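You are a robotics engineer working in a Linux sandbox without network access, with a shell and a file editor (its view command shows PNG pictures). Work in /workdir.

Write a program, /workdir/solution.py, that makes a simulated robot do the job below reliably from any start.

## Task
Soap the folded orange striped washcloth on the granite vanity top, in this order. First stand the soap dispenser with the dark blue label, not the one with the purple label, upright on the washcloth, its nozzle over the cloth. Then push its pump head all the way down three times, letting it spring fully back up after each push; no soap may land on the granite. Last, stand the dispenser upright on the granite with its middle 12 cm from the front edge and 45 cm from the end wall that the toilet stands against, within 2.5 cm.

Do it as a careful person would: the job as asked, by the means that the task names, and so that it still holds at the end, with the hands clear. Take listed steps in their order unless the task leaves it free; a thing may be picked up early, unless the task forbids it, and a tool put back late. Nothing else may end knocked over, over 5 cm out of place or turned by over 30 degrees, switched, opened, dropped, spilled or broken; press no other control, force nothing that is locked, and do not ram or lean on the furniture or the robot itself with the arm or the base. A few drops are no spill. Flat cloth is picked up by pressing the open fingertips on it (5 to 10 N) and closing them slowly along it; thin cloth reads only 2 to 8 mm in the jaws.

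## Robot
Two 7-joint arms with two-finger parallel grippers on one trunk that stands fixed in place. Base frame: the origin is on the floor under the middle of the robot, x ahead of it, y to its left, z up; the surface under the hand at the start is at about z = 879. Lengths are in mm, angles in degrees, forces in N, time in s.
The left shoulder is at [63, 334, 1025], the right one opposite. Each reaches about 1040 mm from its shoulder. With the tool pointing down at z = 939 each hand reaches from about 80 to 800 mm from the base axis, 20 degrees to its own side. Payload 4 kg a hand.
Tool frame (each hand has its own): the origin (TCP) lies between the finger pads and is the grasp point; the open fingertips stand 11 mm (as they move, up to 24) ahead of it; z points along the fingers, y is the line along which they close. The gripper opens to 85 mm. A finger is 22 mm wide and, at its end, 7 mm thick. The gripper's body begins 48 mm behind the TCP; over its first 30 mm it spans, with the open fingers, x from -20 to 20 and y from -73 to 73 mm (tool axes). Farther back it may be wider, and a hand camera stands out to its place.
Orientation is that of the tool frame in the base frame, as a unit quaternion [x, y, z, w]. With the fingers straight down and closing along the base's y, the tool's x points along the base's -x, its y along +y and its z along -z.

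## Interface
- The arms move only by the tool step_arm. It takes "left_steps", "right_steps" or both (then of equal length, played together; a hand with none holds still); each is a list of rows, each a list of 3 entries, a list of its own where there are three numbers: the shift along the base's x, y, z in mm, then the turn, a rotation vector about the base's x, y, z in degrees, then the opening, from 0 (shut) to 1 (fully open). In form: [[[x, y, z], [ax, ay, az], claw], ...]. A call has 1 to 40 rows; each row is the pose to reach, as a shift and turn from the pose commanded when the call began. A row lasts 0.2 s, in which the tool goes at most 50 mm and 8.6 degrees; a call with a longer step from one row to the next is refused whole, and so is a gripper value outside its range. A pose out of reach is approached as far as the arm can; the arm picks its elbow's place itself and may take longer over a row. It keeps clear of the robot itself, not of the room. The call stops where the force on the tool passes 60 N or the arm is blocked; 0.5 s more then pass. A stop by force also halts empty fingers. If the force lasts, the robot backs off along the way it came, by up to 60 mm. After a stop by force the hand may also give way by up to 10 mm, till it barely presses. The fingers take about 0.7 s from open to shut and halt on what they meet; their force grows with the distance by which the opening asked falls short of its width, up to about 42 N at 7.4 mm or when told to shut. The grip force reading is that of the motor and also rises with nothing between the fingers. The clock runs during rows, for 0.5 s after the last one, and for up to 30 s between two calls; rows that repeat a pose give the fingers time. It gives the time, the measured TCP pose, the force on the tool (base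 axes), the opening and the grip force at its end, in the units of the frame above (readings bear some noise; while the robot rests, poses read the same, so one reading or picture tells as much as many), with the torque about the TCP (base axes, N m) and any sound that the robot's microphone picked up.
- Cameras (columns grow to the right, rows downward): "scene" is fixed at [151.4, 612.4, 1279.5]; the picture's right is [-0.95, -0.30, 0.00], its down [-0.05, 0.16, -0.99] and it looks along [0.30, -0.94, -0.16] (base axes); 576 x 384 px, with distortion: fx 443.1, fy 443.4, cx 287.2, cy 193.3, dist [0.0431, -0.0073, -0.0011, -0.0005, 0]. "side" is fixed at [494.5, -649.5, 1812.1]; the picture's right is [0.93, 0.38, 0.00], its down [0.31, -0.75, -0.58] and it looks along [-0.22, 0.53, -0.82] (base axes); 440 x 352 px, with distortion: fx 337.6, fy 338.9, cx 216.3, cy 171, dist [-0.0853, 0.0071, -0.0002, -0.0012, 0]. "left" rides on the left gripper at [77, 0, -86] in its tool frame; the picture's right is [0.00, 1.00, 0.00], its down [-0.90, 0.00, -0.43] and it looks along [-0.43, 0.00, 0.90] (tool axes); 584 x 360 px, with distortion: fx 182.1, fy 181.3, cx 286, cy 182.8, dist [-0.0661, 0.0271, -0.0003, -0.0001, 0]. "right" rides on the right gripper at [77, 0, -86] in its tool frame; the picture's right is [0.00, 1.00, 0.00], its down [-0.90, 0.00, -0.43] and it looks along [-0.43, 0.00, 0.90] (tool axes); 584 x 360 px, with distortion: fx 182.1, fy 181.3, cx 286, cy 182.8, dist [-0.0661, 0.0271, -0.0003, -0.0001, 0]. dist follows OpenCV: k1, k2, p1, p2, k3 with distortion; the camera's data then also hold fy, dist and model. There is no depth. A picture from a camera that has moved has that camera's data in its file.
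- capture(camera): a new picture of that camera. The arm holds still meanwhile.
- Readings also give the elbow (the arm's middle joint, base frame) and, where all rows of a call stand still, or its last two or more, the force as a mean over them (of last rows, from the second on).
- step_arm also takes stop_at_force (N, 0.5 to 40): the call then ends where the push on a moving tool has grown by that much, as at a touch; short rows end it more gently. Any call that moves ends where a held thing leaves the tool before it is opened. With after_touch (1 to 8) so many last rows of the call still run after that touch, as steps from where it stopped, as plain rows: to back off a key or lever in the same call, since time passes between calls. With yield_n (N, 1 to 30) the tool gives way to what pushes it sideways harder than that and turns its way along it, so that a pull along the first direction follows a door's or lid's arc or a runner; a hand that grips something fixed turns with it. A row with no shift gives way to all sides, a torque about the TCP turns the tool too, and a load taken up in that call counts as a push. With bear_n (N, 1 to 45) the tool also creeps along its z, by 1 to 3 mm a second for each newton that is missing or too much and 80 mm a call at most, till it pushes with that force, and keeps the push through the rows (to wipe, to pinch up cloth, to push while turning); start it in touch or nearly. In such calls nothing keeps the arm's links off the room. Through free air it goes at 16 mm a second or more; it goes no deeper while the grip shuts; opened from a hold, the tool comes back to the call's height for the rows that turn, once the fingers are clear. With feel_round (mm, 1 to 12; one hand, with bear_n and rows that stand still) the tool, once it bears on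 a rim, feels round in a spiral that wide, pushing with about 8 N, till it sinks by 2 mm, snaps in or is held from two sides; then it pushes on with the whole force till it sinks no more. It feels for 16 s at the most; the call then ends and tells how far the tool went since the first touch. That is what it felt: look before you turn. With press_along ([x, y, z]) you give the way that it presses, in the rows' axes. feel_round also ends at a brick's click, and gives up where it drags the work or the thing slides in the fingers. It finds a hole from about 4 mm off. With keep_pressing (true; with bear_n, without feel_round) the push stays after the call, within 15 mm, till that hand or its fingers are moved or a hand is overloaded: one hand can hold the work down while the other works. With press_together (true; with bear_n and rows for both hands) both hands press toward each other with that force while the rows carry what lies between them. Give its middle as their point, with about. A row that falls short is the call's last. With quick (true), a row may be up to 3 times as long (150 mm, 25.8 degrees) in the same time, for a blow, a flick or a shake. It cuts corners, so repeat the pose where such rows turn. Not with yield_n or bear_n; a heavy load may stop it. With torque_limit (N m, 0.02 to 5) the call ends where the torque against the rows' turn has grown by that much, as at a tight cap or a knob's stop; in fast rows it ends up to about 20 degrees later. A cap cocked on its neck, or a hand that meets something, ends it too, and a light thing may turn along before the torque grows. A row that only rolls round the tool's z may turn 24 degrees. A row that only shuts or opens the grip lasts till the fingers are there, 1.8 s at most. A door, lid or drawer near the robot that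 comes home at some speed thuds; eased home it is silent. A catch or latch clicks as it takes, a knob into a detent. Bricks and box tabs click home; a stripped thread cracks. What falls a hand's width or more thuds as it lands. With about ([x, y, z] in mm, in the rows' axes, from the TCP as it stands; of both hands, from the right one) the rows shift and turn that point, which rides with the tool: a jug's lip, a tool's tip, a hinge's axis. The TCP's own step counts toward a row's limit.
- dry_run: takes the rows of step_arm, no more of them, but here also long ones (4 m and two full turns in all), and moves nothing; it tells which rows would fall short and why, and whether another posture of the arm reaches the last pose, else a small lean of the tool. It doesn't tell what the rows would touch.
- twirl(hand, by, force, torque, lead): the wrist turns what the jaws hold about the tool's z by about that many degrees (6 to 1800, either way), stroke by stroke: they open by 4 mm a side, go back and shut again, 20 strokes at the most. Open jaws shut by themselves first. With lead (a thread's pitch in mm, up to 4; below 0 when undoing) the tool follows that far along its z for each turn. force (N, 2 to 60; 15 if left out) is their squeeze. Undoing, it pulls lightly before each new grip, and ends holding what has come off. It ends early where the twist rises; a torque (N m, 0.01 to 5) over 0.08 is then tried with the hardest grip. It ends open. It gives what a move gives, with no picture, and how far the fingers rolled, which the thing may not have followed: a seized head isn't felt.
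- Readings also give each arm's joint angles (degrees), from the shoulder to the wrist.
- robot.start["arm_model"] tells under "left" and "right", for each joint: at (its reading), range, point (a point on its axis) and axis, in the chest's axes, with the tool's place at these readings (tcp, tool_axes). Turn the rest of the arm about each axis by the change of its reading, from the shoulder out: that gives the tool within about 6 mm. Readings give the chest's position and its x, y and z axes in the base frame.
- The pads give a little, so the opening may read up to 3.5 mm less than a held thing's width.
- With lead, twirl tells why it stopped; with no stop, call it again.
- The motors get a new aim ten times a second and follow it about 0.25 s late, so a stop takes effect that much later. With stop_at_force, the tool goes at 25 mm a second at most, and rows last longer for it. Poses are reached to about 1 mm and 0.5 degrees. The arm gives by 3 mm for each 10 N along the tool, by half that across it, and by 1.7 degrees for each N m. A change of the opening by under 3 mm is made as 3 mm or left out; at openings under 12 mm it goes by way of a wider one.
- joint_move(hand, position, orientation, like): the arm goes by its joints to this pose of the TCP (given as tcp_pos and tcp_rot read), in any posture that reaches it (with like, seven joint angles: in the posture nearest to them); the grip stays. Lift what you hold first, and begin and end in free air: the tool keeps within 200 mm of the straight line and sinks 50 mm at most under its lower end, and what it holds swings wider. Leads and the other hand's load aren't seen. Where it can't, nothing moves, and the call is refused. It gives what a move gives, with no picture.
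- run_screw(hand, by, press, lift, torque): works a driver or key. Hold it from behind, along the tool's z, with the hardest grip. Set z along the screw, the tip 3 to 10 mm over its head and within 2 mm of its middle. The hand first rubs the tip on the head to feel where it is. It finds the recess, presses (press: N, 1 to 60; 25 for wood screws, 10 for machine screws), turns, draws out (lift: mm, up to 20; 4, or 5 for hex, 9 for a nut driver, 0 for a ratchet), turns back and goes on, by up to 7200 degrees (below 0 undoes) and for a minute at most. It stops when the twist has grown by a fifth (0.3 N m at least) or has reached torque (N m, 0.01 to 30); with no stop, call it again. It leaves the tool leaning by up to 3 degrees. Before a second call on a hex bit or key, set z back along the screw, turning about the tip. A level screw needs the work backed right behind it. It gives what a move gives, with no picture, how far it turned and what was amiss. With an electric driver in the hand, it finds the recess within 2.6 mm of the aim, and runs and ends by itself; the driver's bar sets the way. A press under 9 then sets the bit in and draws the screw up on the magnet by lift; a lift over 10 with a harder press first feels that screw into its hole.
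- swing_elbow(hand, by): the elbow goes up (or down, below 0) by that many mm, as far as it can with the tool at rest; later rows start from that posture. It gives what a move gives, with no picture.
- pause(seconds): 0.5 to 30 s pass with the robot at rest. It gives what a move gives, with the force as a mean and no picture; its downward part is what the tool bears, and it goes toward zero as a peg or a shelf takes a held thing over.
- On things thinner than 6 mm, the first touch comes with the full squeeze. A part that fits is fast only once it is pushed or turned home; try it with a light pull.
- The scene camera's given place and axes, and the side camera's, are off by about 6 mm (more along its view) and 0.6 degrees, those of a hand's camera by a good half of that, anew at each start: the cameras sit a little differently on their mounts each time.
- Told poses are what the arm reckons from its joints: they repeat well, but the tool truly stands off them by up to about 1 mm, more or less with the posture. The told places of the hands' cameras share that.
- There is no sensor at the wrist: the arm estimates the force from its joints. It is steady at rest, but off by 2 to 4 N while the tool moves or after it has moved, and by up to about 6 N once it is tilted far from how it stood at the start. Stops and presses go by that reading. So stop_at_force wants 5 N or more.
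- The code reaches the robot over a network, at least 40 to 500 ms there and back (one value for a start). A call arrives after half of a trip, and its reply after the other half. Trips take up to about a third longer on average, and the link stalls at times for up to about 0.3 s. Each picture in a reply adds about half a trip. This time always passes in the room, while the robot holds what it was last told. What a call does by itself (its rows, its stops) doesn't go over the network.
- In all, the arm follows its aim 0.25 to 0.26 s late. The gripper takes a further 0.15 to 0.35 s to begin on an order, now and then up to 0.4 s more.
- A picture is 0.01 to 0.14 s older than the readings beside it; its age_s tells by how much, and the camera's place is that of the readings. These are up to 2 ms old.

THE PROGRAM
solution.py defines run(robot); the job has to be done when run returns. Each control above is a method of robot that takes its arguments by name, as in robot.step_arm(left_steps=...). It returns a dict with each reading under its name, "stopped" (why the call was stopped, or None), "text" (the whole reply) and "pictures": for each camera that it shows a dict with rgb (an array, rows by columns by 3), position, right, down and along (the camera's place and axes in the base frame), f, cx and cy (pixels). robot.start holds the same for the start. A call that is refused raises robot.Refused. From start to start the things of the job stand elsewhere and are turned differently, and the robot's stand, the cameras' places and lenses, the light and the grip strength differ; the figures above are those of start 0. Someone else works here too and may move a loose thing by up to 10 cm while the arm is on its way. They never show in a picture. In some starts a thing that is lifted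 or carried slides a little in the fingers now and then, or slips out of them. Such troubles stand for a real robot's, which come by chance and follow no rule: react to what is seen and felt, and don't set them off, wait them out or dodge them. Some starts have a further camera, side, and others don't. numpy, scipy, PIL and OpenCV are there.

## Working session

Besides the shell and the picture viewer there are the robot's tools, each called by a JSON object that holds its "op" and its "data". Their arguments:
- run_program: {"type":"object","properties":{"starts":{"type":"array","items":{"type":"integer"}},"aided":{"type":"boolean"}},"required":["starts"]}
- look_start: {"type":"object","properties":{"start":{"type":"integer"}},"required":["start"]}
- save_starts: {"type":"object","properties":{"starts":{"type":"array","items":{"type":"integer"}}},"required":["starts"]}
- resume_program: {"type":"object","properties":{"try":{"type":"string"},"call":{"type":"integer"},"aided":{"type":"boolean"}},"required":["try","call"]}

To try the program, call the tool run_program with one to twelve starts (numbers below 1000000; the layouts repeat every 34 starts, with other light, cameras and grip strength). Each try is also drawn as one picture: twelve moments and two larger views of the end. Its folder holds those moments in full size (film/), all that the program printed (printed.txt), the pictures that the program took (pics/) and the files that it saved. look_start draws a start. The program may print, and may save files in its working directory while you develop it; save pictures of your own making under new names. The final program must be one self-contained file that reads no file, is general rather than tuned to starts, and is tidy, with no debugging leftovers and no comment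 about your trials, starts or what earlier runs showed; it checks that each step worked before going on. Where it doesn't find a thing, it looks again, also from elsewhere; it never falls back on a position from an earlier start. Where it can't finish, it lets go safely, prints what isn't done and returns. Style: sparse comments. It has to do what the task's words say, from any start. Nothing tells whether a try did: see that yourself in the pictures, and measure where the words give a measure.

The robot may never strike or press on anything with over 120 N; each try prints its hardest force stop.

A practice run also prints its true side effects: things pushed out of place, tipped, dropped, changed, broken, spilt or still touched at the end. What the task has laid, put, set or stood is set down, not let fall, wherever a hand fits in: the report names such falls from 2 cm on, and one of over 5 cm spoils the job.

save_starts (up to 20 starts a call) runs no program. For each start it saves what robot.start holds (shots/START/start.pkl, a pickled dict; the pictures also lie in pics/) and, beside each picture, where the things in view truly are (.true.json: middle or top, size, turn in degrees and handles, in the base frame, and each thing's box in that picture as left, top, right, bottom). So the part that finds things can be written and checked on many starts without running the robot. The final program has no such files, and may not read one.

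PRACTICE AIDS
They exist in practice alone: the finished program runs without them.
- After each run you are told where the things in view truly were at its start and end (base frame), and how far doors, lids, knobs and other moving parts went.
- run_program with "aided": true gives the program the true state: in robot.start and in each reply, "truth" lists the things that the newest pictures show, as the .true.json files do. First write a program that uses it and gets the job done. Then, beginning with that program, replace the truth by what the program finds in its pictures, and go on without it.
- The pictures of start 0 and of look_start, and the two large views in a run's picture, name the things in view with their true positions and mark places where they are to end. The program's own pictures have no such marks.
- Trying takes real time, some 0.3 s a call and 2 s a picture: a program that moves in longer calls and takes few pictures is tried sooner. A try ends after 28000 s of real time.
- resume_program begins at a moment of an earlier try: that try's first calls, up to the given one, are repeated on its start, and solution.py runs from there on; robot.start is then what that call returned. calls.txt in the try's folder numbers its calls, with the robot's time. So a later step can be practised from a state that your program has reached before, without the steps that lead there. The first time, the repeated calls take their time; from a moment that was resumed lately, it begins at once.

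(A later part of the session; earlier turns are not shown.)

```bash
cd /workdir; cat > tab.py <<'E'
import pickle, json, glob, sys, numpy as np
for s in sorted(int(p.split('/')[1]) for p in glob.glob('shots/*')):
    d=pickle.load(open(f'shots/{s}/start.pkl','rb'))
    T={}
    for f in glob.glob(f'shots/{s}/pics/*.true.json'):
        for t in json.load(open(f))['things']: T[t['name']]=t
    b=T.get('blue soap bottle');p=T.get('blue soap pump');c=T.get('orange washcloth');v=T.get('vanity top');l=T.get('lilac soap bottle');cup=T.get('tall plastic cup')
    print(s,list(d['pictures']),d['left_tcp_pos'],d['right_tcp_pos'])
    for n,t in T.items():
        print('    ',n,{k:v for k,v in t.items() if k not in('name','box','own_corners','moves','axis','now')})
E
python3 tab.py | head -150
```

```text
0 ['scene', 'right', 'left', 'side'] [373.2, 51.2, 1240.8] [317.7, -201.1, 1240.8]
     blue soap bottle {'centre': [429.0, 40.0, 961.0], 'size': [80.0, 51.0, 164.0], 'yaw': -145.0, 'tilt': 0, 'foot_top_z': [879.0, 1043.0]}
     orange washcloth {'centre': [335.0, -123.0, 890.0], 'corners': [[249.0, -217.0, 882.0], [429.0, -218.0, 897.0], [425.0, -21.0, 882.0], [242.0, -34.0, 900.0]], 'top_z': 913.0, 'lies_open': 0.27}
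     blue soap pump {'centre': [424.0, 46.0, 1072.0], 'handles': [[429.0, 40.0, 1080.0]], 'shut_open': [0.0, 13.0]}
     vanity top {'top': [390.0, -380.0, 879.0], 'size': [260.0, 240.0], 'yaw': 180.0}
     lilac soap pump {'centre': [684.0, 29.0, 1044.0], 'handles': [[690.0, 24.0, 1052.0]], 'shut_open': [0.0, 13.0]}
     tall plastic cup {'centre': [615.0, -76.0, 963.0], 'size': [106.0, 103.0, 168.0], 'yaw': -125.0, 'tilt': 0, 'foot_top_z': [879.0, 1047.0]}
     lilac soap bottle {'centre': [690.0, 24.0, 947.0], 'size': [80.0, 51.0, 136.0], 'yaw': -130.0, 'tilt': 0, 'foot_top_z': [879.0, 1015.0]}
1 ['scene', 'right', 'left', 'side'] [362.3, 101.8, 1241.3] [307.7, -217.3, 1241.1]
     blue soap bottle {'centre': [458.0, 87.0, 961.0], 'size': [80.0, 51.0, 164.0], 'yaw': -145.0, 'tilt': 0, 'foot_top_z': [879.0, 1043.0]}
     orange washcloth {'centre': [335.0, -73.0, 890.0], 'corners': [[249.0, -167.0, 882.0], [429.0, -168.0, 897.0], [425.0, 29.0, 882.0], [242.0, 16.0, 900.0]], 'top_z': 913.0, 'lies_open': 0.27}
     blue soap pump {'centre': [454.0, 93.0, 1072.0], 'handles': [[458.0, 87.0, 1080.0]], 'shut_open': [0.0, 13.0]}
     vanity top {'top': [390.0, -330.0, 879.0], 'size': [260.0, 240.0], 'yaw': 180.0}
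     lilac soap pump {'centre': [684.0, 79.0, 1044.0], 'handles': [[690.0, 74.0, 1052.0]], 'shut_open': [0.0, 13.0]}
     tall plastic cup {'centre': [615.0, -26.0, 963.0], 'size': [106.0, 103.0, 168.0], 'yaw': -125.0, 'tilt': 0, 'foot_top_z': [879.0, 1047.0]}
     mini hair clip jaw {'centre': [500.0, -40.0, 884.0], 'handles': [[499.0, -39.0, 880.0]], 'pivot': [500.0, -42.0, 882.0], 'shut_open': [0.0, 55.0]}
     paper towel roll {'centre': [534.0, -514.0, 1023.0], 'size': [56.0, 56.0, 279.0], 'yaw': 180.0, 'tilt': 0, 'foot_top_z': [883.0, 1162.0]}
2 ['scene', 'right', 'left', 'side'] [348.5, 140.9, 1240.8] [355.2, -123.5, 1240.4]
     blue soap bottle {'centre': [633.0, 210.0, 961.0], 'size': [80.0, 51.0, 164.0], 'yaw': -144.0, 'tilt': 0, 'foot_top_z': [879.0, 1043.0]}
     orange washcloth {'centre': [335.0, -73.0, 890.0], 'corners': [[249.0, -167.0, 882.0], [429.0, -168.0, 897.0], [425.0, 29.0, 882.0], [242.0, 16.0, 900.0]], 'top_z': 913.0, 'lies_open': 0.27}
     blue soap pump {'centre': [628.0, 217.0, 1072.0], 'handles': [[633.0, 210.0, 1080.0]], 'shut_open': [0.0, 13.0]}
     vanity top {'top': [390.0, -330.0, 879.0], 'size': [260.0, 240.0], 'yaw': 180.0}
     lilac soap pump {'centre': [684.0, 79.0, 1044.0], 'handles': [[690.0, 74.0, 1052.0]], 'shut_open': [0.0, 13.0]}
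     mini hair clip jaw {'centre': [465.0, 8.0, 884.0], 'handles': [[464.0, 8.0, 880.0]], 'pivot': [467.0, 7.0, 882.0], 'shut_open': [0.0, 55.0]}
     tall plastic cup {'centre': [615.0, -26.0, 963.0], 'size': [106.0, 103.0, 168.0], 'yaw': -125.0, 'tilt': 0, 'foot_top_z': [879.0, 1047.0]}
3 ['scene', 'right', 'left', 'side'] [325.3, 188.6, 1241.2] [352.4, -131.4, 1241.3]
     blue soap bottle {'centre': [770.0, 251.0, 961.0], 'size': [80.0, 51.0, 164.0], 'yaw': -100.0, 'tilt': 0, 'foot_top_z': [879.0, 1043.0]}
     orange washcloth {'centre': [783.0, 44.0, 890.0], 'corners': [[789.0, -83.0, 882.0], [917.0, 44.0, 897.0], [775.0, 180.0, 882.0], [655.0, 41.0, 900.0]], 'top_z': 913.0, 'lies_open': 0.27}
     blue soap pump {'centre': [762.0, 253.0, 1072.0], 'handles': [[770.0, 251.0, 1080.0]], 'shut_open': [0.0, 13.0]}
     vanity top {'top': [1004.0, -99.0, 879.0], 'size': [260.0, 240.0], 'yaw': -135.0}
4 ['scene', 'right', 'left', 'side'] [339.5, 162.5, 1241.1] [338.0, -164.1, 1240.5]
     blue soap bottle {'centre': [682.0, 176.0, 961.0], 'size': [80.0, 51.0, 164.0], 'yaw': -145.0, 'tilt': 0, 'foot_top_z': [879.0, 1043.0]}
     orange washcloth {'centre': [335.0, -73.0, 890.0], 'corners': [[249.0, -167.0, 882.0], [429.0, -168.0, 897.0], [425.0, 29.0, 882.0], [242.0, 16.0, 900.0]], 'top_z': 913.0, 'lies_open': 0.27}
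     blue soap pump {'centre': [678.0, 181.0, 1072.0], 'handles': [[683.0, 175.0, 1080.0]], 'shut_open': [0.0, 13.0]}
     vanity top {'top': [390.0, -330.0, 879.0], 'size': [260.0, 240.0], 'yaw': 180.0}
     lilac soap pump {'centre': [684.0, 79.0, 1044.0], 'handles': [[690.0, 74.0, 1052.0]], 'shut_open': [0.0, 13.0]}
     mini hair clip jaw {'centre': [500.0, -40.0, 884.0], 'handles': [[499.0, -39.0, 880.0]], 'pivot': [500.0, -42.0, 882.0], 'shut_open': [0.0, 55.0]}
     tall plastic cup {'centre': [615.0, -26.0, 963.0], 'size': [106.0, 103.0, 168.0], 'yaw': -125.0, 'tilt': 0, 'foot_top_z': [879.0, 1047.0]}
5 ['scene', 'right', 'left', 'side'] [325.8, 187.4, 1240.8] [362.0, -102.8, 1240.9]
     blue soap bottle {'centre': [634.0, 217.0, 961.0], 'size': [80.0, 51.0, 164.0], 'yaw': -143.0, 'tilt': 0, 'foot_top_z': [879.0, 1043.0]}
     orange washcloth {'centre': [335.0, -73.0, 890.0], 'corners': [[249.0, -167.0, 882.0], [429.0, -168.0, 897.0], [425.0, 29.0, 882.0], [242.0, 16.0, 900.0]], 'top_z': 913.0, 'lies_open': 0.27}
     blue soap pump {'centre': [629.0, 223.0, 1072.0], 'handles': [[634.0, 217.0, 1080.0]], 'shut_open': [0.0, 13.0]}
     vanity top {'top': [390.0, -330.0, 879.0], 'size': [260.0, 240.0], 'yaw': 180.0}
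     tall plastic cup {'centre': [615.0, -26.0, 963.0], 'size': [106.0, 103.0, 168.0], 'yaw': -125.0, 'tilt': 0, 'foot_top_z': [879.0, 1047.0]}
     mini hair clip jaw {'centre': [500.0, -40.0, 884.0], 'handles': [[499.0, -39.0, 880.0]], 'pivot': [500.0, -42.0, 882.0], 'shut_open': [0.0, 55.0]}
     lilac soap pump {'centre': [684.0, 79.0, 1044.0], 'handles': [[690.0, 74.0, 1052.0]], 'shut_open': [0.0, 13.0]}
6 ['scene', 'right', 'left', 'side'] [358.8, 113.2, 1241.1] [336.1, -168.4, 1241.5]
     blue soap bottle {'centre': [633.0, 169.0, 961.0], 'size': [80.0, 51.0, 164.0], 'yaw': -145.0, 'tilt': 0, 'foot_top_z': [879.0, 1043.0]}
     orange washcloth {'centre': [335.0, -123.0, 890.0], 'corners': [[249.0, -217.0, 882.0], [429.0, -218.0, 897.0], [425.0, -21.0, 882.0], [242.0, -34.0, 900.0]], 'top_z': 913.0, 'lies_open': 0.27}
     blue soap pump {'centre': [629.0, 175.0, 1072.0], 'handles': [[633.0, 169.0, 1080.0]], 'shut_open': [0.0, 13.0]}
     vanity top {'top': [390.0, -380.0, 879.0], 'size': [260.0, 240.0], 'yaw': 180.0}
     lilac soap pump {'centre': [684.0, 29.0, 1044.0], 'handles': [[690.0, 24.0, 1052.0]], 'shut_open': [0.0, 13.0]}
     tall plastic cup {'centre': [615.0, -76.0, 963.0], 'size': [106.0, 103.0, 168.0], 'yaw': -125.0, 'tilt': 0, 'foot_top_z': [879.0, 1047.0]}
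     cold faucet handle {'centre': [677.0, 212.0, 944.0], 'handles': [[675.0, 176.0, 974.0]], 'pivot': [678.0, 224.0, 919.0], 'shut_open': [0.0, 75.0]}
7 ['scene', 'right', 'left', 'side'] [342.1, 537.4, 1240.4] [318.2, -202.0, 1240.8]
     blue soap bottle {'centre': [652.0, 115.0, 961.0], 'size': [80.0, 51.0, 164.0], 'yaw': -145.0, 'tilt': 0, 'foot_top_z': [879.0, 1043.0]}
     orange washcloth {'centre': [335.0, -123.0, 890.0], 'corners': [[249.0, -217.0, 882.0], [429.0, -218.0, 897.0], [425.0, -21.0, 882.0], [242.0, -34.0, 900.0]], 'top_z': 913.0, 'lies_open': 0.27}
     blue soap pump {'centre': [648.0, 121.0, 1072.0], 'handles': [[652.0, 115.0, 1080.0]], 'shut_open': [0.0, 13.0]}
     vanity top {'top': [390.0, -380.0, 879.0], 'size': [260.0, 240.0], 'yaw': 180.0}
     wipes tub lid {'centre': [457.0, 677.0, 1094.0], 'handles': [[421.0, 670.0, 1095.0]], 'pivot': [490.0, 682.0, 1093.0], 'shut_open': [0.0, 120.0]}
     bathroom spray trigger {'centre': [544.0, 568.0, 1087.0], 'handles': [[542.0, 564.0, 1078.0]], 'pivot': [548.0, 575.0, 1118.0], 'shut_open': [0.0, 22.0]}
     wipes tub {'centre': [458.0, 677.0, 984.0], 'size': [91.0, 91.0, 211.0], 'yaw': -80.0, 'tilt': 0, 'foot_top_z': [879.0, 1090.0]}
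     glass spray trigger {'centre': [662.0, 614.0, 1115.0], 'handles': [[660.0, 611.0, 1106.0]], 'pivot': [665.0, 623.0, 1146.0], 'shut_open': [0.0, 22.0]}
     bathroom spray {'centre': [563.0, 600.0, 1009.0], 'size': [63.0, 118.0, 261.0], 'yaw': -30.0, 'tilt': 0, 'foot_top_z': [879.0, 1140.0]}
     tall plastic cup {'centre': [615.0, -76.0, 963.0], 'size': [106.0, 103.0, 168.0], 'yaw': -125.0, 'tilt': 0, 'foot_top_z': [879.0, 1047.0]}
     glass spray {'centre': [674.0, 650.0, 1023.0], 'size': [63.0, 118.0, 289.0], 'yaw': -20.0, 'tilt': 0, 'foot_top_z': [879.0, 1168.0]}
8 ['scene', 'right', 'left', 'side'] [356.1, 121.1, 1239.8] [344.8, -150.9, 1240.1]
     blue soap bottle {'centre': [702.0, 115.0, 961.0], 'size': [80.0, 51.0, 164.0], 'yaw': -145.0, 'tilt': 0, 'foot_top_z': [879.0, 1043.0]}
     orange washcloth {'centre': [385.0, -123.0, 890.0], 'corners': [[299.0, -217.0, 882.0], [479.0, -218.0, 897.0], [475.0, -21.0, 882.0], [292.0, -34.0, 900.0]], 'top_z': 913.0, 'lies_open': 0.27}
     blue soap pump {'centre': [698.0, 121.0, 1072.0], 'handles': [[702.0, 115.0, 1080.0]], 'shut_open': [0.0, 13.0]}
     vanity top {'top': [440.0, -380.0, 879.0], 'size': [260.0, 240.0], 'yaw': 180.0}
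     mini hair clip jaw {'centre': [550.0, -90.0, 884.0], 'handles': [[549.0, -89.0, 880.0]], 'pivot': [550.0, -92.0, 882.0], 'shut_open': [0.0, 55.0]}
     tall plastic cup {'centre': [665.0, -76.0, 963.0], 'size': [106.0, 103.0, 168.0], 'yaw': -125.0, 'tilt': 0, 'foot_top_z': [879.0, 1047.0]}
     lilac soap pump {'centre': [734.0, 29.0, 1044.0], 'handles': [[740.0, 24.0, 1052.0]], 'shut_open': [0.0, 13.0]}
9 ['scene', 'right', 'left', 'side'] [341.8, 157.5, 1239.8] [355.1, -124.4, 1240.0]
     blue soap bottle {'centre': [652.0, 165.0, 961.0], 'size': [80.0, 51.0, 164.0], 'yaw': -145.0, 'tilt': 0, 'foot_top_z': [879.0, 1043.0]}
     orange washcloth {'centre': [335.0, -73.0, 890.0], 'corners': [[249.0, -167.0, 882.0], [429.0, -168.0, 897.0], [425.0, 29.0, 882.0], [242.0, 16.0, 900.0]], 'top_z': 913.0, 'lies_open': 0.27}
     blue soap pump {'centre': [648.0, 171.0, 1072.0], 'handles': [[652.0, 165.0, 1080.0]], 'shut_open': [0.0, 13.0]}
     vanity top {'top': [390.0, -330.0, 879.0], 'size': [260.0, 240.0], 'yaw': 180.0}
     tall plastic cup {'centre': [615.0, -26.0, 963.0], 'size': [106.0, 103.0, 168.0], 'yaw': -125.0, 'tilt': 0, 'foot_top_z': [879.0, 1047.0]}
     lilac soap pump {'centre': [684.0, 79.0, 1044.0], 'handles': [[690.0, 74.0, 1052.0]], 'shut_open': [0.0, 13.0]}
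10 ['scene', 'right', 'left', 'side'] [356.9, 120.0, 1265.9] [315.5, -205.0, 1239.9]
     blue soap bottle {'centre': [652.0, 115.0, 961.0], 'size': [80.0, 51.0, 164.0], 'yaw': -145.0, 'tilt': 0, 'foot_top_z': [879.0, 1043.0]}
     orange washcloth {'centre': [335.0, -123.0, 890.0], 'corners': [[249.0, -217.0, 882.0], [429.0, -218.0, 897.0], [425.0, -21.0, 882.0], [242.0, -34.0, 900.0]], 'top_z': 913.0, 'lies_open': 0.27}
     blue soap pump {'centre': [648.0, 121.0, 1072.0], 'handles': [[652.0, 115.0, 1080.0]], 'shut_open': [0.0, 13.0]}
     vanity top {'top': [390.0, -380.0, 879.0], 'size': [260.0, 240.0], 'yaw': 180.0}
     lilac soap pump {'centre': [684.0, 29.0, 1044.0], 'handles': [[690.0, 24.0, 1052.0]], 'shut_open': [0.0, 13.0]}
     tall plastic cup {'centre': [615.0, -76.0, 963.0], 'size': [106.0, 103.0, 168.0], 'yaw': -125.0, 'tilt': 0, 'foot_top_z': [879.0, 1047.0]}
11 ['scene', 'right', 'left', 'side'] [339.4, 540.5, 1240.0] [316.0, -204.9, 1240.2]
     blue soap bottle {'centre': [702.0, 115.0, 961.0], 'size': [80.0, 51.0, 164.0], 'yaw': -145.0, 'tilt': 0, 'foot_top_z': [879.0, 1043.0]}
     orange washcloth {'centre': [385.0, -123.0, 890.0], 'corners': [[299.0, -217.0, 882.0], [479.0, -218.0, 897.0], [475.0, -21.0, 882.0], [292.0, -34.0, 900.0]], 'top_z': 913.0, 'lies_open': 0.27}
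     blue soap pump {'centre': [698.0, 121.0, 1072.0], 'handles': [[702.0, 115.0, 1080.0]], 'shut_open': [0.0, 13.0]}
     vanity top {'top': [440.0, -380.0, 879.0], 'size': [260.0, 240.0], 'yaw': 180.0}
     wipes tub lid {'centre': [507.0, 677.0, 1094.0], 'handles': [[471.0, 670.0, 1095.0]], 'pivot': [540.0, 682.0, 1093.0], 'shut_open': [0.0, 120.0]}
     bathroom spray trigger {'centre': [594.0, 567.0, 1087.0], 'handles': [[592.0, 564.0, 1078.0]], 'pivot': [598.0, 575.0, 1118.0], 'shut_open': [0.0, 22.0]}
     wipes tub {'centre': [508.0, 677.0, 984.0], 'size': [91.0, 91.0, 211.0], 'yaw': -80.0, 'tilt': 0, 'foot_top_z': [879.0, 1090.0]}
     bathroom spray {'centre': [613.0, 600.0, 1009.0], 'size': [63.0, 118.0, 261.0], 'yaw': -30.0, 'tilt': 0, 'foot_top_z': [879.0, 1140.0]}
     glass spray trigger {'centre': [712.0, 614.0, 1115.0], 'handles': [[710.0, 611.0, 1106.0]], 'pivot': [715.0, 623.0, 1146.0], 'shut_open': [0.0, 22.0]}
12 ['scene', 'right', 'left', 'side'] [357.7, 116.7, 1240.4] [353.1, -130.5, 1239.9]
     blue soap bottle {'centre': [652.0, 165.0, 961.0], 'size': [80.0, 51.0, 164.0], 'yaw': -145.0, 'tilt': 0, 'foot_top_z': [879.0, 1043.0]}
     orange washcloth {'centre': [335.0, -73.0, 890.0], 'corners': [[249.0, -167.0, 882.0], [429.0, -168.0, 897.0], [425.0, 29.0, 882.0], [242.0, 16.0, 900.0]], 'top_z': 913.0, 'lies_open': 0.27}
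     blue soap pump {'centre': [648.0, 171.0, 1072.0], 'handles': [[652.0, 165.0, 1080.0]], 'shut_open': [0.0, 13.0]}
     vanity top {'top': [390.0, -330.0, 879.0], 'size': [260.0, 240.0], 'yaw': 180.0}
     lilac soap pump {'centre': [684.0, 79.0, 1044.0], 'handles': [[690.0, 74.0, 1052.0]], 'shut_open': [0.0, 13.0]}
     tall plastic cup {'centre': [615.0, -26.0, 963.0], 'size': [106.0, 103.0, 168.0], 'yaw': -125.0, 'tilt': 0, 'foot_top_z': [879.0, 1047.0]}
13 ['scene', 'right', 'left', 'side'] [367.9, 78.0, 1240.0] [323.9, -190.9, 1272.3]
     blue soap bottle {'centre': [652.0, 115.0, 961.0], 'size': [80.0, 51.0, 164.0], 'yaw': -145.0, 'tilt': 0, 'foot_top_z': [879.0, 1043.0]}
     orange washcloth {'centre': [335.0, -123.0, 890.0], 'corners': [[249.0, -217.0, 882.0], [429.0, -218.0, 897.0], [425.0, -21.0, 882.0], [242.0, -34.0, 900.0]], 'top_z': 913.0, 'lies_open': 0.27}
     blue soap pump {'centre': [648.0, 121.0, 1072.0], 'handles': [[652.0, 115.0, 1080.0]], 'shut_open': [0.0, 13.0]}
     vanity top {'top': [390.0, -380.0, 879.0], 'size': [260.0, 240.0], 'yaw': 180.0}
     lilac soap pump {'centre': [684.0, 29.0, 1044.0], 'handles': [[690.0, 24.0, 1052.0]], 'shut_open': [0.0, 13.0]}
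     tall plastic cup {'centre': [615.0, -76.0, 963.0], 'size': [106.0, 103.0, 168.0], 'yaw': -125.0, 'tilt': 0, 'foot_top_z': [879.0, 1047.0]}
     cold faucet handle {'centre': [677.0, 212.0, 944.0], 'handles': [[675.0, 176.0, 974.0]], 'pivot': [678.0, 224.0, 919.0], 'shut_open': [0.0, 75.0]}
     lilac soap bottle {'centre': [690.0, 24.0, 947.0], 'size': [80.0, 51.0, 136.0], 'yaw': -130.0, 'tilt': 0, 'foot_top_z': [879.0, 1015.0]}
14 ['scene', 'right', 'left', 'side'] [368.5, 73.1, 1240.1] [315.9, -204.3, 1269.2]
     blue soap bottle {'centre': [702.0, 115.0, 961.0], 'size': [80.0, 51.0, 164.0], 'yaw': -145.0, 'tilt': 0, 'foot_top_z': [879.0, 1043.0]}
     orange washcloth {'centre': [385.0, -123.0, 890.0], 'corners': [[299.0, -217.0, 882.0], [479.0, -218.0, 897.0], [475.0, -21.0, 882.0], [292.0, -34.0, 900.0]], 'top_z': 913.0, 'lies_open': 0.27}
     blue soap pump {'centre': [698.0, 121.0, 1072.0], 'handles': [[702.0, 115.0, 1080.0]], 'shut_open': [0.0, 13.0]}
     vanity top {'top': [440.0, -380.0, 879.0], 'size': [260.0, 240.0], 'yaw': 180.0}
     lilac soap pump {'centre': [734.0, 29.0, 1044.0], 'handles': [[740.0, 24.0, 1052.0]], 'shut_open': [0.0, 13.0]}
     tall plastic cup {'centre': [665.0, -76.0, 963.0], 'size': [106.0, 103.0, 168.0], 'yaw': -125.0, 'tilt': 0, 'foot_top_z': [879.0, 1047.0]}
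15 ['scene', 'right', 'left', 'side'] [320.8, 563.9, 1239.8] [338.3, -165.2, 1239.7]
     blue soap bottle {'centre': [652.0, 165.0, 961.0], 'size': [80.0, 51.0, 164.0], 'yaw': -145.0, 'tilt': 0, 'foot_top_z': [879.0, 1043.0]}
     orange washcloth {'centre': [335.0, -73.0, 890.0], 'corners': [[249.0, -167.0, 882.0], [429.0, -168.0, 897.0], [425.0, 29.0, 882.0], [242.0, 16.0, 900.0]], 'top_z': 913.0, 'lies_open': 0.27}
     blue soap pump {'centre': [648.0, 171.0, 1072.0], 'handles': [[652.0, 165.0, 1080.0]], 'shut_open': [0.0, 13.0]}
     vanity top {'top': [390.0, -330.0, 879.0], 'size': [260.0, 240.0], 'yaw': 180.0}
     wipes tub lid {'centre': [457.0, 727.0, 1094.0], 'handles': [[421.0, 720.0, 1095.0]], 'pivot': [490.0, 732.0, 1093.0], 'shut_open': [0.0, 120.0]}
     bathroom spray trigger {'centre': [544.0, 618.0, 1087.0], 'handles': [[542.0, 614.0, 1078.0]], 'pivot': [548.0, 625.0, 1118.0], 'shut_open': [0.0, 22.0]}
     wipes tub {'centre': [458.0, 727.0, 984.0], 'size': [91.0, 91.0, 211.0], 'yaw': -80.0, 'tilt': 0, 'foot_top_z': [879.0, 1090.0]}
     bathroom spray {'centre': [563.0, 650.0, 1009.0], 'size': [63.0, 118.0, 261.0], 'yaw': -30.0, 'tilt': 0, 'foot_top_z': [879.0, 1140.0]}
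     glass spray trigger {'centre': [662.0, 664.0, 1115.0], 'handles': [[660.0, 661.0, 1106.0]], 'pivot': [665.0, 673.0, 1146.0], 'shut_open': [0.0, 22.0]}
     tall plastic cup {'centre': [615.0, -26.0, 963.0], 'size': [106.0, 103.0, 168.0], 'yaw': -125.0, 'tilt': 0, 'foot_top_z': [879.0, 1047.0]}
16 ['scene', 'right', 'left', 'side'] [351.5, 134.0, 1240.0] [312.0, -210.8, 1239.7]
     blue soap bottle {'centre': [702.0, 115.0, 961.0], 'size': [80.0, 51.0, 164.0], 'yaw': -145.0, 'tilt': 0, 'foot_top_z': [879.0, 1043.0]}
     orange washcloth {'centre': [385.0, -123.0, 890.0], 'corners': [[299.0, -217.0, 882.0], [479.0, -218.0, 897.0], [475.0, -21.0, 882.0], [292.0, -34.0, 900.0]], 'top_z': 913.0, 'lies_open': 0.27}
     blue soap pump {'centre': [698.0, 121.0, 1072.0], 'handles': [[702.0, 115.0, 1080.0]], 'shut_open': [0.0, 13.0]}
     vanity top {'top': [440.0, -380.0, 879.0], 'size': [260.0, 240.0], 'yaw': 180.0}
     lilac soap pump {'centre': [734.0, 29.0, 1044.0], 'handles': [[740.0, 24.0, 1052.0]], 'shut_open': [0.0, 13.0]}
17 ['scene', 'right', 'left', 'side'] [319.9, 564.0, 1240.1] [327.3, -185.7, 1239.8]
     blue soap bottle {'centre': [652.0, 165.0, 961.0], 'size': [80.0, 51.0, 164.0], 'yaw': -145.0, 'tilt': 0, 'foot_top_z': [879.0, 1043.0]}
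     orange washcloth {'centre': [335.0, -73.0, 890.0], 'corners': [[249.0, -167.0, 882.0], [429.0, -168.0, 897.0], [425.0, 29.0, 882.0], [242.0, 16.0, 900.0]], 'top_z': 913.0, 'lies_open': 0.27}
     blue soap pump {'centre': [648.0, 171.0, 1072.0], 'handles': [[652.0, 165.0, 1080.0]], 'shut_open': [0.0, 13.0]}
     vanity top {'top': [390.0, -330.0, 879.0], 'size': [260.0, 240.0], 'yaw': 180.0}
     wipes tub lid {'centre': [457.0, 727.0, 1094.0], 'handles': [[421.0, 720.0, 1095.0]], 'pivot': [490.0, 732.0, 1093.0], 'shut_open': [0.0, 120.0]}
     bathroom spray trigger {'centre': [544.0, 618.0, 1087.0], 'handles': [[542.0, 614.0, 1078.0]], 'pivot': [548.0, 625.0, 1118.0], 'shut_open': [0.0, 22.0]}
     wipes tub {'centre': [458.0, 727.0, 984.0], 'size': [91.0, 91.0, 211.0], 'yaw': -80.0, 'tilt': 0, 'foot_top_z': [879.0, 1090.0]}
     bathroom spray {'centre': [563.0, 650.0, 1009.0], 'size': [63.0, 118.0, 261.0], 'yaw': -30.0, 'tilt': 0, 'foot_top_z': [879.0, 1140.0]}
     glass spray trigger {'centre': [662.0, 664.0, 1115.0], 'handles': [[660.0, 661.0, 1106.0]], 'pivot': [665.0, 673.0, 1146.0], 'shut_open': [0.0, 22.0]}
     tall plastic cup {'centre': [615.0, -26.0, 963.0], 'size': [106.0, 103.0, 168.0], 'yaw': -125.0, 'tilt': 0, 'foot_top_z': [879.0, 1047.0]}
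     paper towel roll {'centre': [534.0, -514.0, 1023.0], 'size': [56.0, 56.0, 279.0], 'yaw': 180.0, 'tilt': 0, 'foot_top_z': [883.0, 1162.0]}Traceback (most recent call last):
  File "/workdir/tab.py", line 10, in <module>
    print('    ',n,{k:v for k,v in t.items() if k not in('name','box','own_corners','moves','axis','now')})
    ~~~~~^^^^^^^^^^^^^^^^^^^^^^^^^^^^^^^^^^^^^^^^^^^^^^^^^^^^^^^^^^^^^^^^^^^^^^^^^^^^^^^^^^^^^^^^^^^^^^^^^^
BrokenPipeError: [Errno 32] Broken pipe
```

```bash
cd /workdir; cat > tab.py <<'E'
import pickle, json, glob, sys, numpy as np
def truth(s):
    T={}
    for f in glob.glob(f'shots/{s}/pics/*.true.json'):
        for t in json.load(open(f))['things']: T[t['name']]=t
    return T
if __name__=='__main__':
  for s in sorted(int(p.split('/')[1]) for p in glob.glob('shots/*')):
    d=pickle.load(open(f'shots/{s}/start.pkl','rb'))
    T=truth(s)
    b=T.get('blue soap bottle');p=T.get('blue soap pump');c=T.get('orange washcloth');v=T.get('vanity top');l=T.get('lilac soap pump');cup=T.get('tall plastic cup')
    a=np.radians(v['yaw']-180);R=np.array([[np.cos(a),np.sin(a)],[-np.sin(a),np.cos(a)]])
    o=np.array(v['top'][:2])
    f=lambda q: None if q is None else tuple(int(x) for x in np.round(R@(np.array(q[:2])-o)+[160,420]))
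    print(s,len(d['pictures']),'van',v['top'][:2],v['yaw'],'B',b and b['centre'][:2],b and (f(b['centre']),b['yaw']-v['yaw']+180,b['foot_top_z'][0]),'C',c and f(c['centre']),'L',l and f(l['handles'][0]),'cup',cup and f(cup['centre']),'LT',np.round(d['left_tcp_pos']).astype(int),'RT',np.round(d['right_tcp_pos']).astype(int))
E
python3 tab.py
python3 - <<'E'
import cv2,numpy as np
for cam in ['scene','side','left','right']:
    ims=[cv2.imread(f'/workdir/shots/{s}/pics/000_{cam}.png') for s in range(12)]
    rows=[np.hstack(ims[i:i+3]) for i in range(0,12,3)]
    cv2.imwrite(f'/workdir/pics/m_{cam}.png',np.vstack(rows))
E
```

```text
0 4 van [390.0, -380.0] 180.0 B [429.0, 40.0] ((199, 840), -145.0, 879.0) C (105, 677) L (460, 824) cup (385, 724) LT [ 373   51 1241] RT [ 318 -201 1241]
1 4 van [390.0, -330.0] 180.0 B [458.0, 87.0] ((228, 837), -145.0, 879.0) C (105, 677) L (460, 824) cup (385, 724) LT [ 362  102 1241] RT [ 308 -217 1241]
2 4 van [390.0, -330.0] 180.0 B [633.0, 210.0] ((403, 960), -144.0, 879.0) C (105, 677) L (460, 824) cup (385, 724) LT [ 348  141 1241] RT [ 355 -124 1240]
3 4 van [1004.0, -99.0] -135.0 B [770.0, 251.0] ((242, 833), 215.0, 879.0) C (105, 677) L None cup None LT [ 325  189 1241] RT [ 352 -131 1241]
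4 4 van [390.0, -330.0] 180.0 B [682.0, 176.0] ((452, 926), -145.0, 879.0) C (105, 677) L (460, 824) cup (385, 724) LT [ 340  162 1241] RT [ 338 -164 1240]
5 4 van [390.0, -330.0] 180.0 B [634.0, 217.0] ((404, 967), -143.0, 879.0) C (105, 677) L (460, 824) cup (385, 724) LT [ 326  187 1241] RT [ 362 -103 1241]
6 4 van [390.0, -380.0] 180.0 B [633.0, 169.0] ((403, 969), -145.0, 879.0) C (105, 677) L (460, 824) cup (385, 724) LT [ 359  113 1241] RT [ 336 -168 1242]
7 4 van [390.0, -380.0] 180.0 B [652.0, 115.0] ((422, 915), -145.0, 879.0) C (105, 677) L None cup (385, 724) LT [ 342  537 1240] RT [ 318 -202 1241]
8 4 van [440.0, -380.0] 180.0 B [702.0, 115.0] ((422, 915), -145.0, 879.0) C (105, 677) L (460, 824) cup (385, 724) LT [ 356  121 1240] RT [ 345 -151 1240]
9 4 van [390.0, -330.0] 180.0 B [652.0, 165.0] ((422, 915), -145.0, 879.0) C (105, 677) L (460, 824) cup (385, 724) LT [ 342  158 1240] RT [ 355 -124 1240]
10 4 van [390.0, -380.0] 180.0 B [652.0, 115.0] ((422, 915), -145.0, 879.0) C (105, 677) L (460, 824) cup (385, 724) LT [ 357  120 1266] RT [ 316 -205 1240]
11 4 van [440.0, -380.0] 180.0 B [702.0, 115.0] ((422, 915), -145.0, 879.0) C (105, 677) L None cup None LT [ 339  540 1240] RT [ 316 -205 1240]
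12 4 van [390.0, -330.0] 180.0 B [652.0, 165.0] ((422, 915), -145.0, 879.0) C (105, 677) L (460, 824) cup (385, 724) LT [ 358  117 1240] RT [ 353 -130 1240]
13 4 van [390.0, -380.0] 180.0 B [652.0, 115.0] ((422, 915), -145.0, 879.0) C (105, 677) L (460, 824) cup (385, 724) LT [ 368   78 1240] RT [ 324 -191 1272]
14 4 van [440.0, -380.0] 180.0 B [702.0, 115.0] ((422, 915), -145.0, 879.0) C (105, 677) L (460, 824) cup (385, 724) LT [ 368   73 1240] RT [ 316 -204 1269]
15 4 van [390.0, -330.0] 180.0 B [652.0, 165.0] ((422, 915), -145.0, 879.0) C (105, 677) L None cup (385, 724) LT [ 321  564 1240] RT [ 338 -165 1240]
16 4 van [440.0, -380.0] 180.0 B [702.0, 115.0] ((422, 915), -145.0, 879.0) C (105, 677) L (460, 824) cup None LT [ 352  134 1240] RT [ 312 -211 1240]
17 4 van [390.0, -330.0] 180.0 B [652.0, 165.0] ((422, 915), -145.0, 879.0) C (105, 677) L None cup (385, 724) LT [ 320  564 1240] RT [ 327 -186 1240]
18 4 van [390.0, -330.0] 180.0 B [652.0, 165.0] ((422, 915), -145.0, 879.0) C (105, 677) L (460, 824) cup (385, 724) LT [ 362  105 1241] RT [ 336 -169 1240]
19 4 van [390.0, -330.0] 180.0 B [652.0, 165.0] ((422, 915), -145.0, 879.0) C (105, 677) L (460, 824) cup (385, 724) LT [ 336  168 1240] RT [ 354 -129 1240]
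20 4 van [390.0, -330.0] 180.0 B [652.0, 165.0] ((422, 915), -145.0, 879.0) C (105, 677) L (460, 824) cup (385, 724) LT [ 320  564 1240] RT [ 356 -122 1240]
21 4 van [390.0, -330.0] 180.0 B [652.0, 165.0] ((422, 915), -145.0, 879.0) C (105, 677) L None cup (385, 724) LT [ 321  564 1240] RT [ 344 -154 1239]
22 4 van [390.0, -330.0] 180.0 B [652.0, 165.0] ((422, 915), -145.0, 879.0) C (105, 677) L (460, 824) cup (385, 724) LT [ 352  133 1268] RT [ 338 -166 1240]
23 4 van [390.0, -330.0] 180.0 B [652.0, 165.0] ((422, 915), -145.0, 879.0) C (105, 677) L (460, 824) cup (385, 724) LT [ 341  159 1240] RT [ 336 -170 1240]
24 4 van [390.0, -330.0] 180.0 B [652.0, 165.0] ((422, 915), -145.0, 879.0) C (105, 677) L (460, 824) cup (385, 724) LT [ 344  154 1240] RT [ 348 -144 1240]
25 4 van [390.0, -330.0] 180.0 B [652.0, 165.0] ((422, 915), -145.0, 879.0) C (105, 677) L (460, 824) cup (385, 724) LT [ 320  564 1240] RT [ 355 -123 1267]
26 4 van [390.0, -330.0] 180.0 B [652.0, 165.0] ((422, 915), -145.0, 879.0) C (105, 677) L None cup (385, 724) LT [ 320  564 1240] RT [ 331 -179 1240]
27 4 van [390.0, -330.0] 180.0 B [652.0, 165.0] ((422, 915), -145.0, 879.0) C (105, 677) L (460, 824) cup (385, 724) LT [ 358  117 1262] RT [ 353 -129 1240]
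28 4 van [390.0, -330.0] 180.0 B [652.0, 165.0] ((422, 915), -145.0, 879.0) C (105, 677) L (460, 824) cup (385, 724) LT [ 321  563 1240] RT [ 349 -142 1240]
29 4 van [390.0, -330.0] 180.0 B [652.0, 165.0] ((422, 915), -145.0, 879.0) C (105, 677) L None cup (385, 724) LT [ 320  564 1240] RT [ 351 -134 1262]
30 4 van [390.0, -330.0] 180.0 B [652.0, 165.0] ((422, 915), -145.0, 879.0) C (105, 677) L (460, 824) cup (385, 724) LT [ 343  153 1240] RT [ 356 -122 1240]
31 4 van [390.0, -330.0] 180.0 B [652.0, 165.0] ((422, 915), -145.0, 879.0) C (105, 677) L (460, 824) cup (385, 724) LT [ 336  170 1261] RT [ 337 -167 1240]
32 4 van [390.0, -330.0] 180.0 B [652.0, 165.0] ((422, 915), -145.0, 879.0) C (105, 677) L None cup (385, 724) LT [ 320  564 1240] RT [ 342 -157 1240]
33 4 van [390.0, -330.0] 180.0 B [652.0, 165.0] ((422, 915), -145.0, 879.0) C (105, 677) L (460, 824) cup (385, 724) LT [ 345  149 1269] RT [ 342 -157 1240]
```

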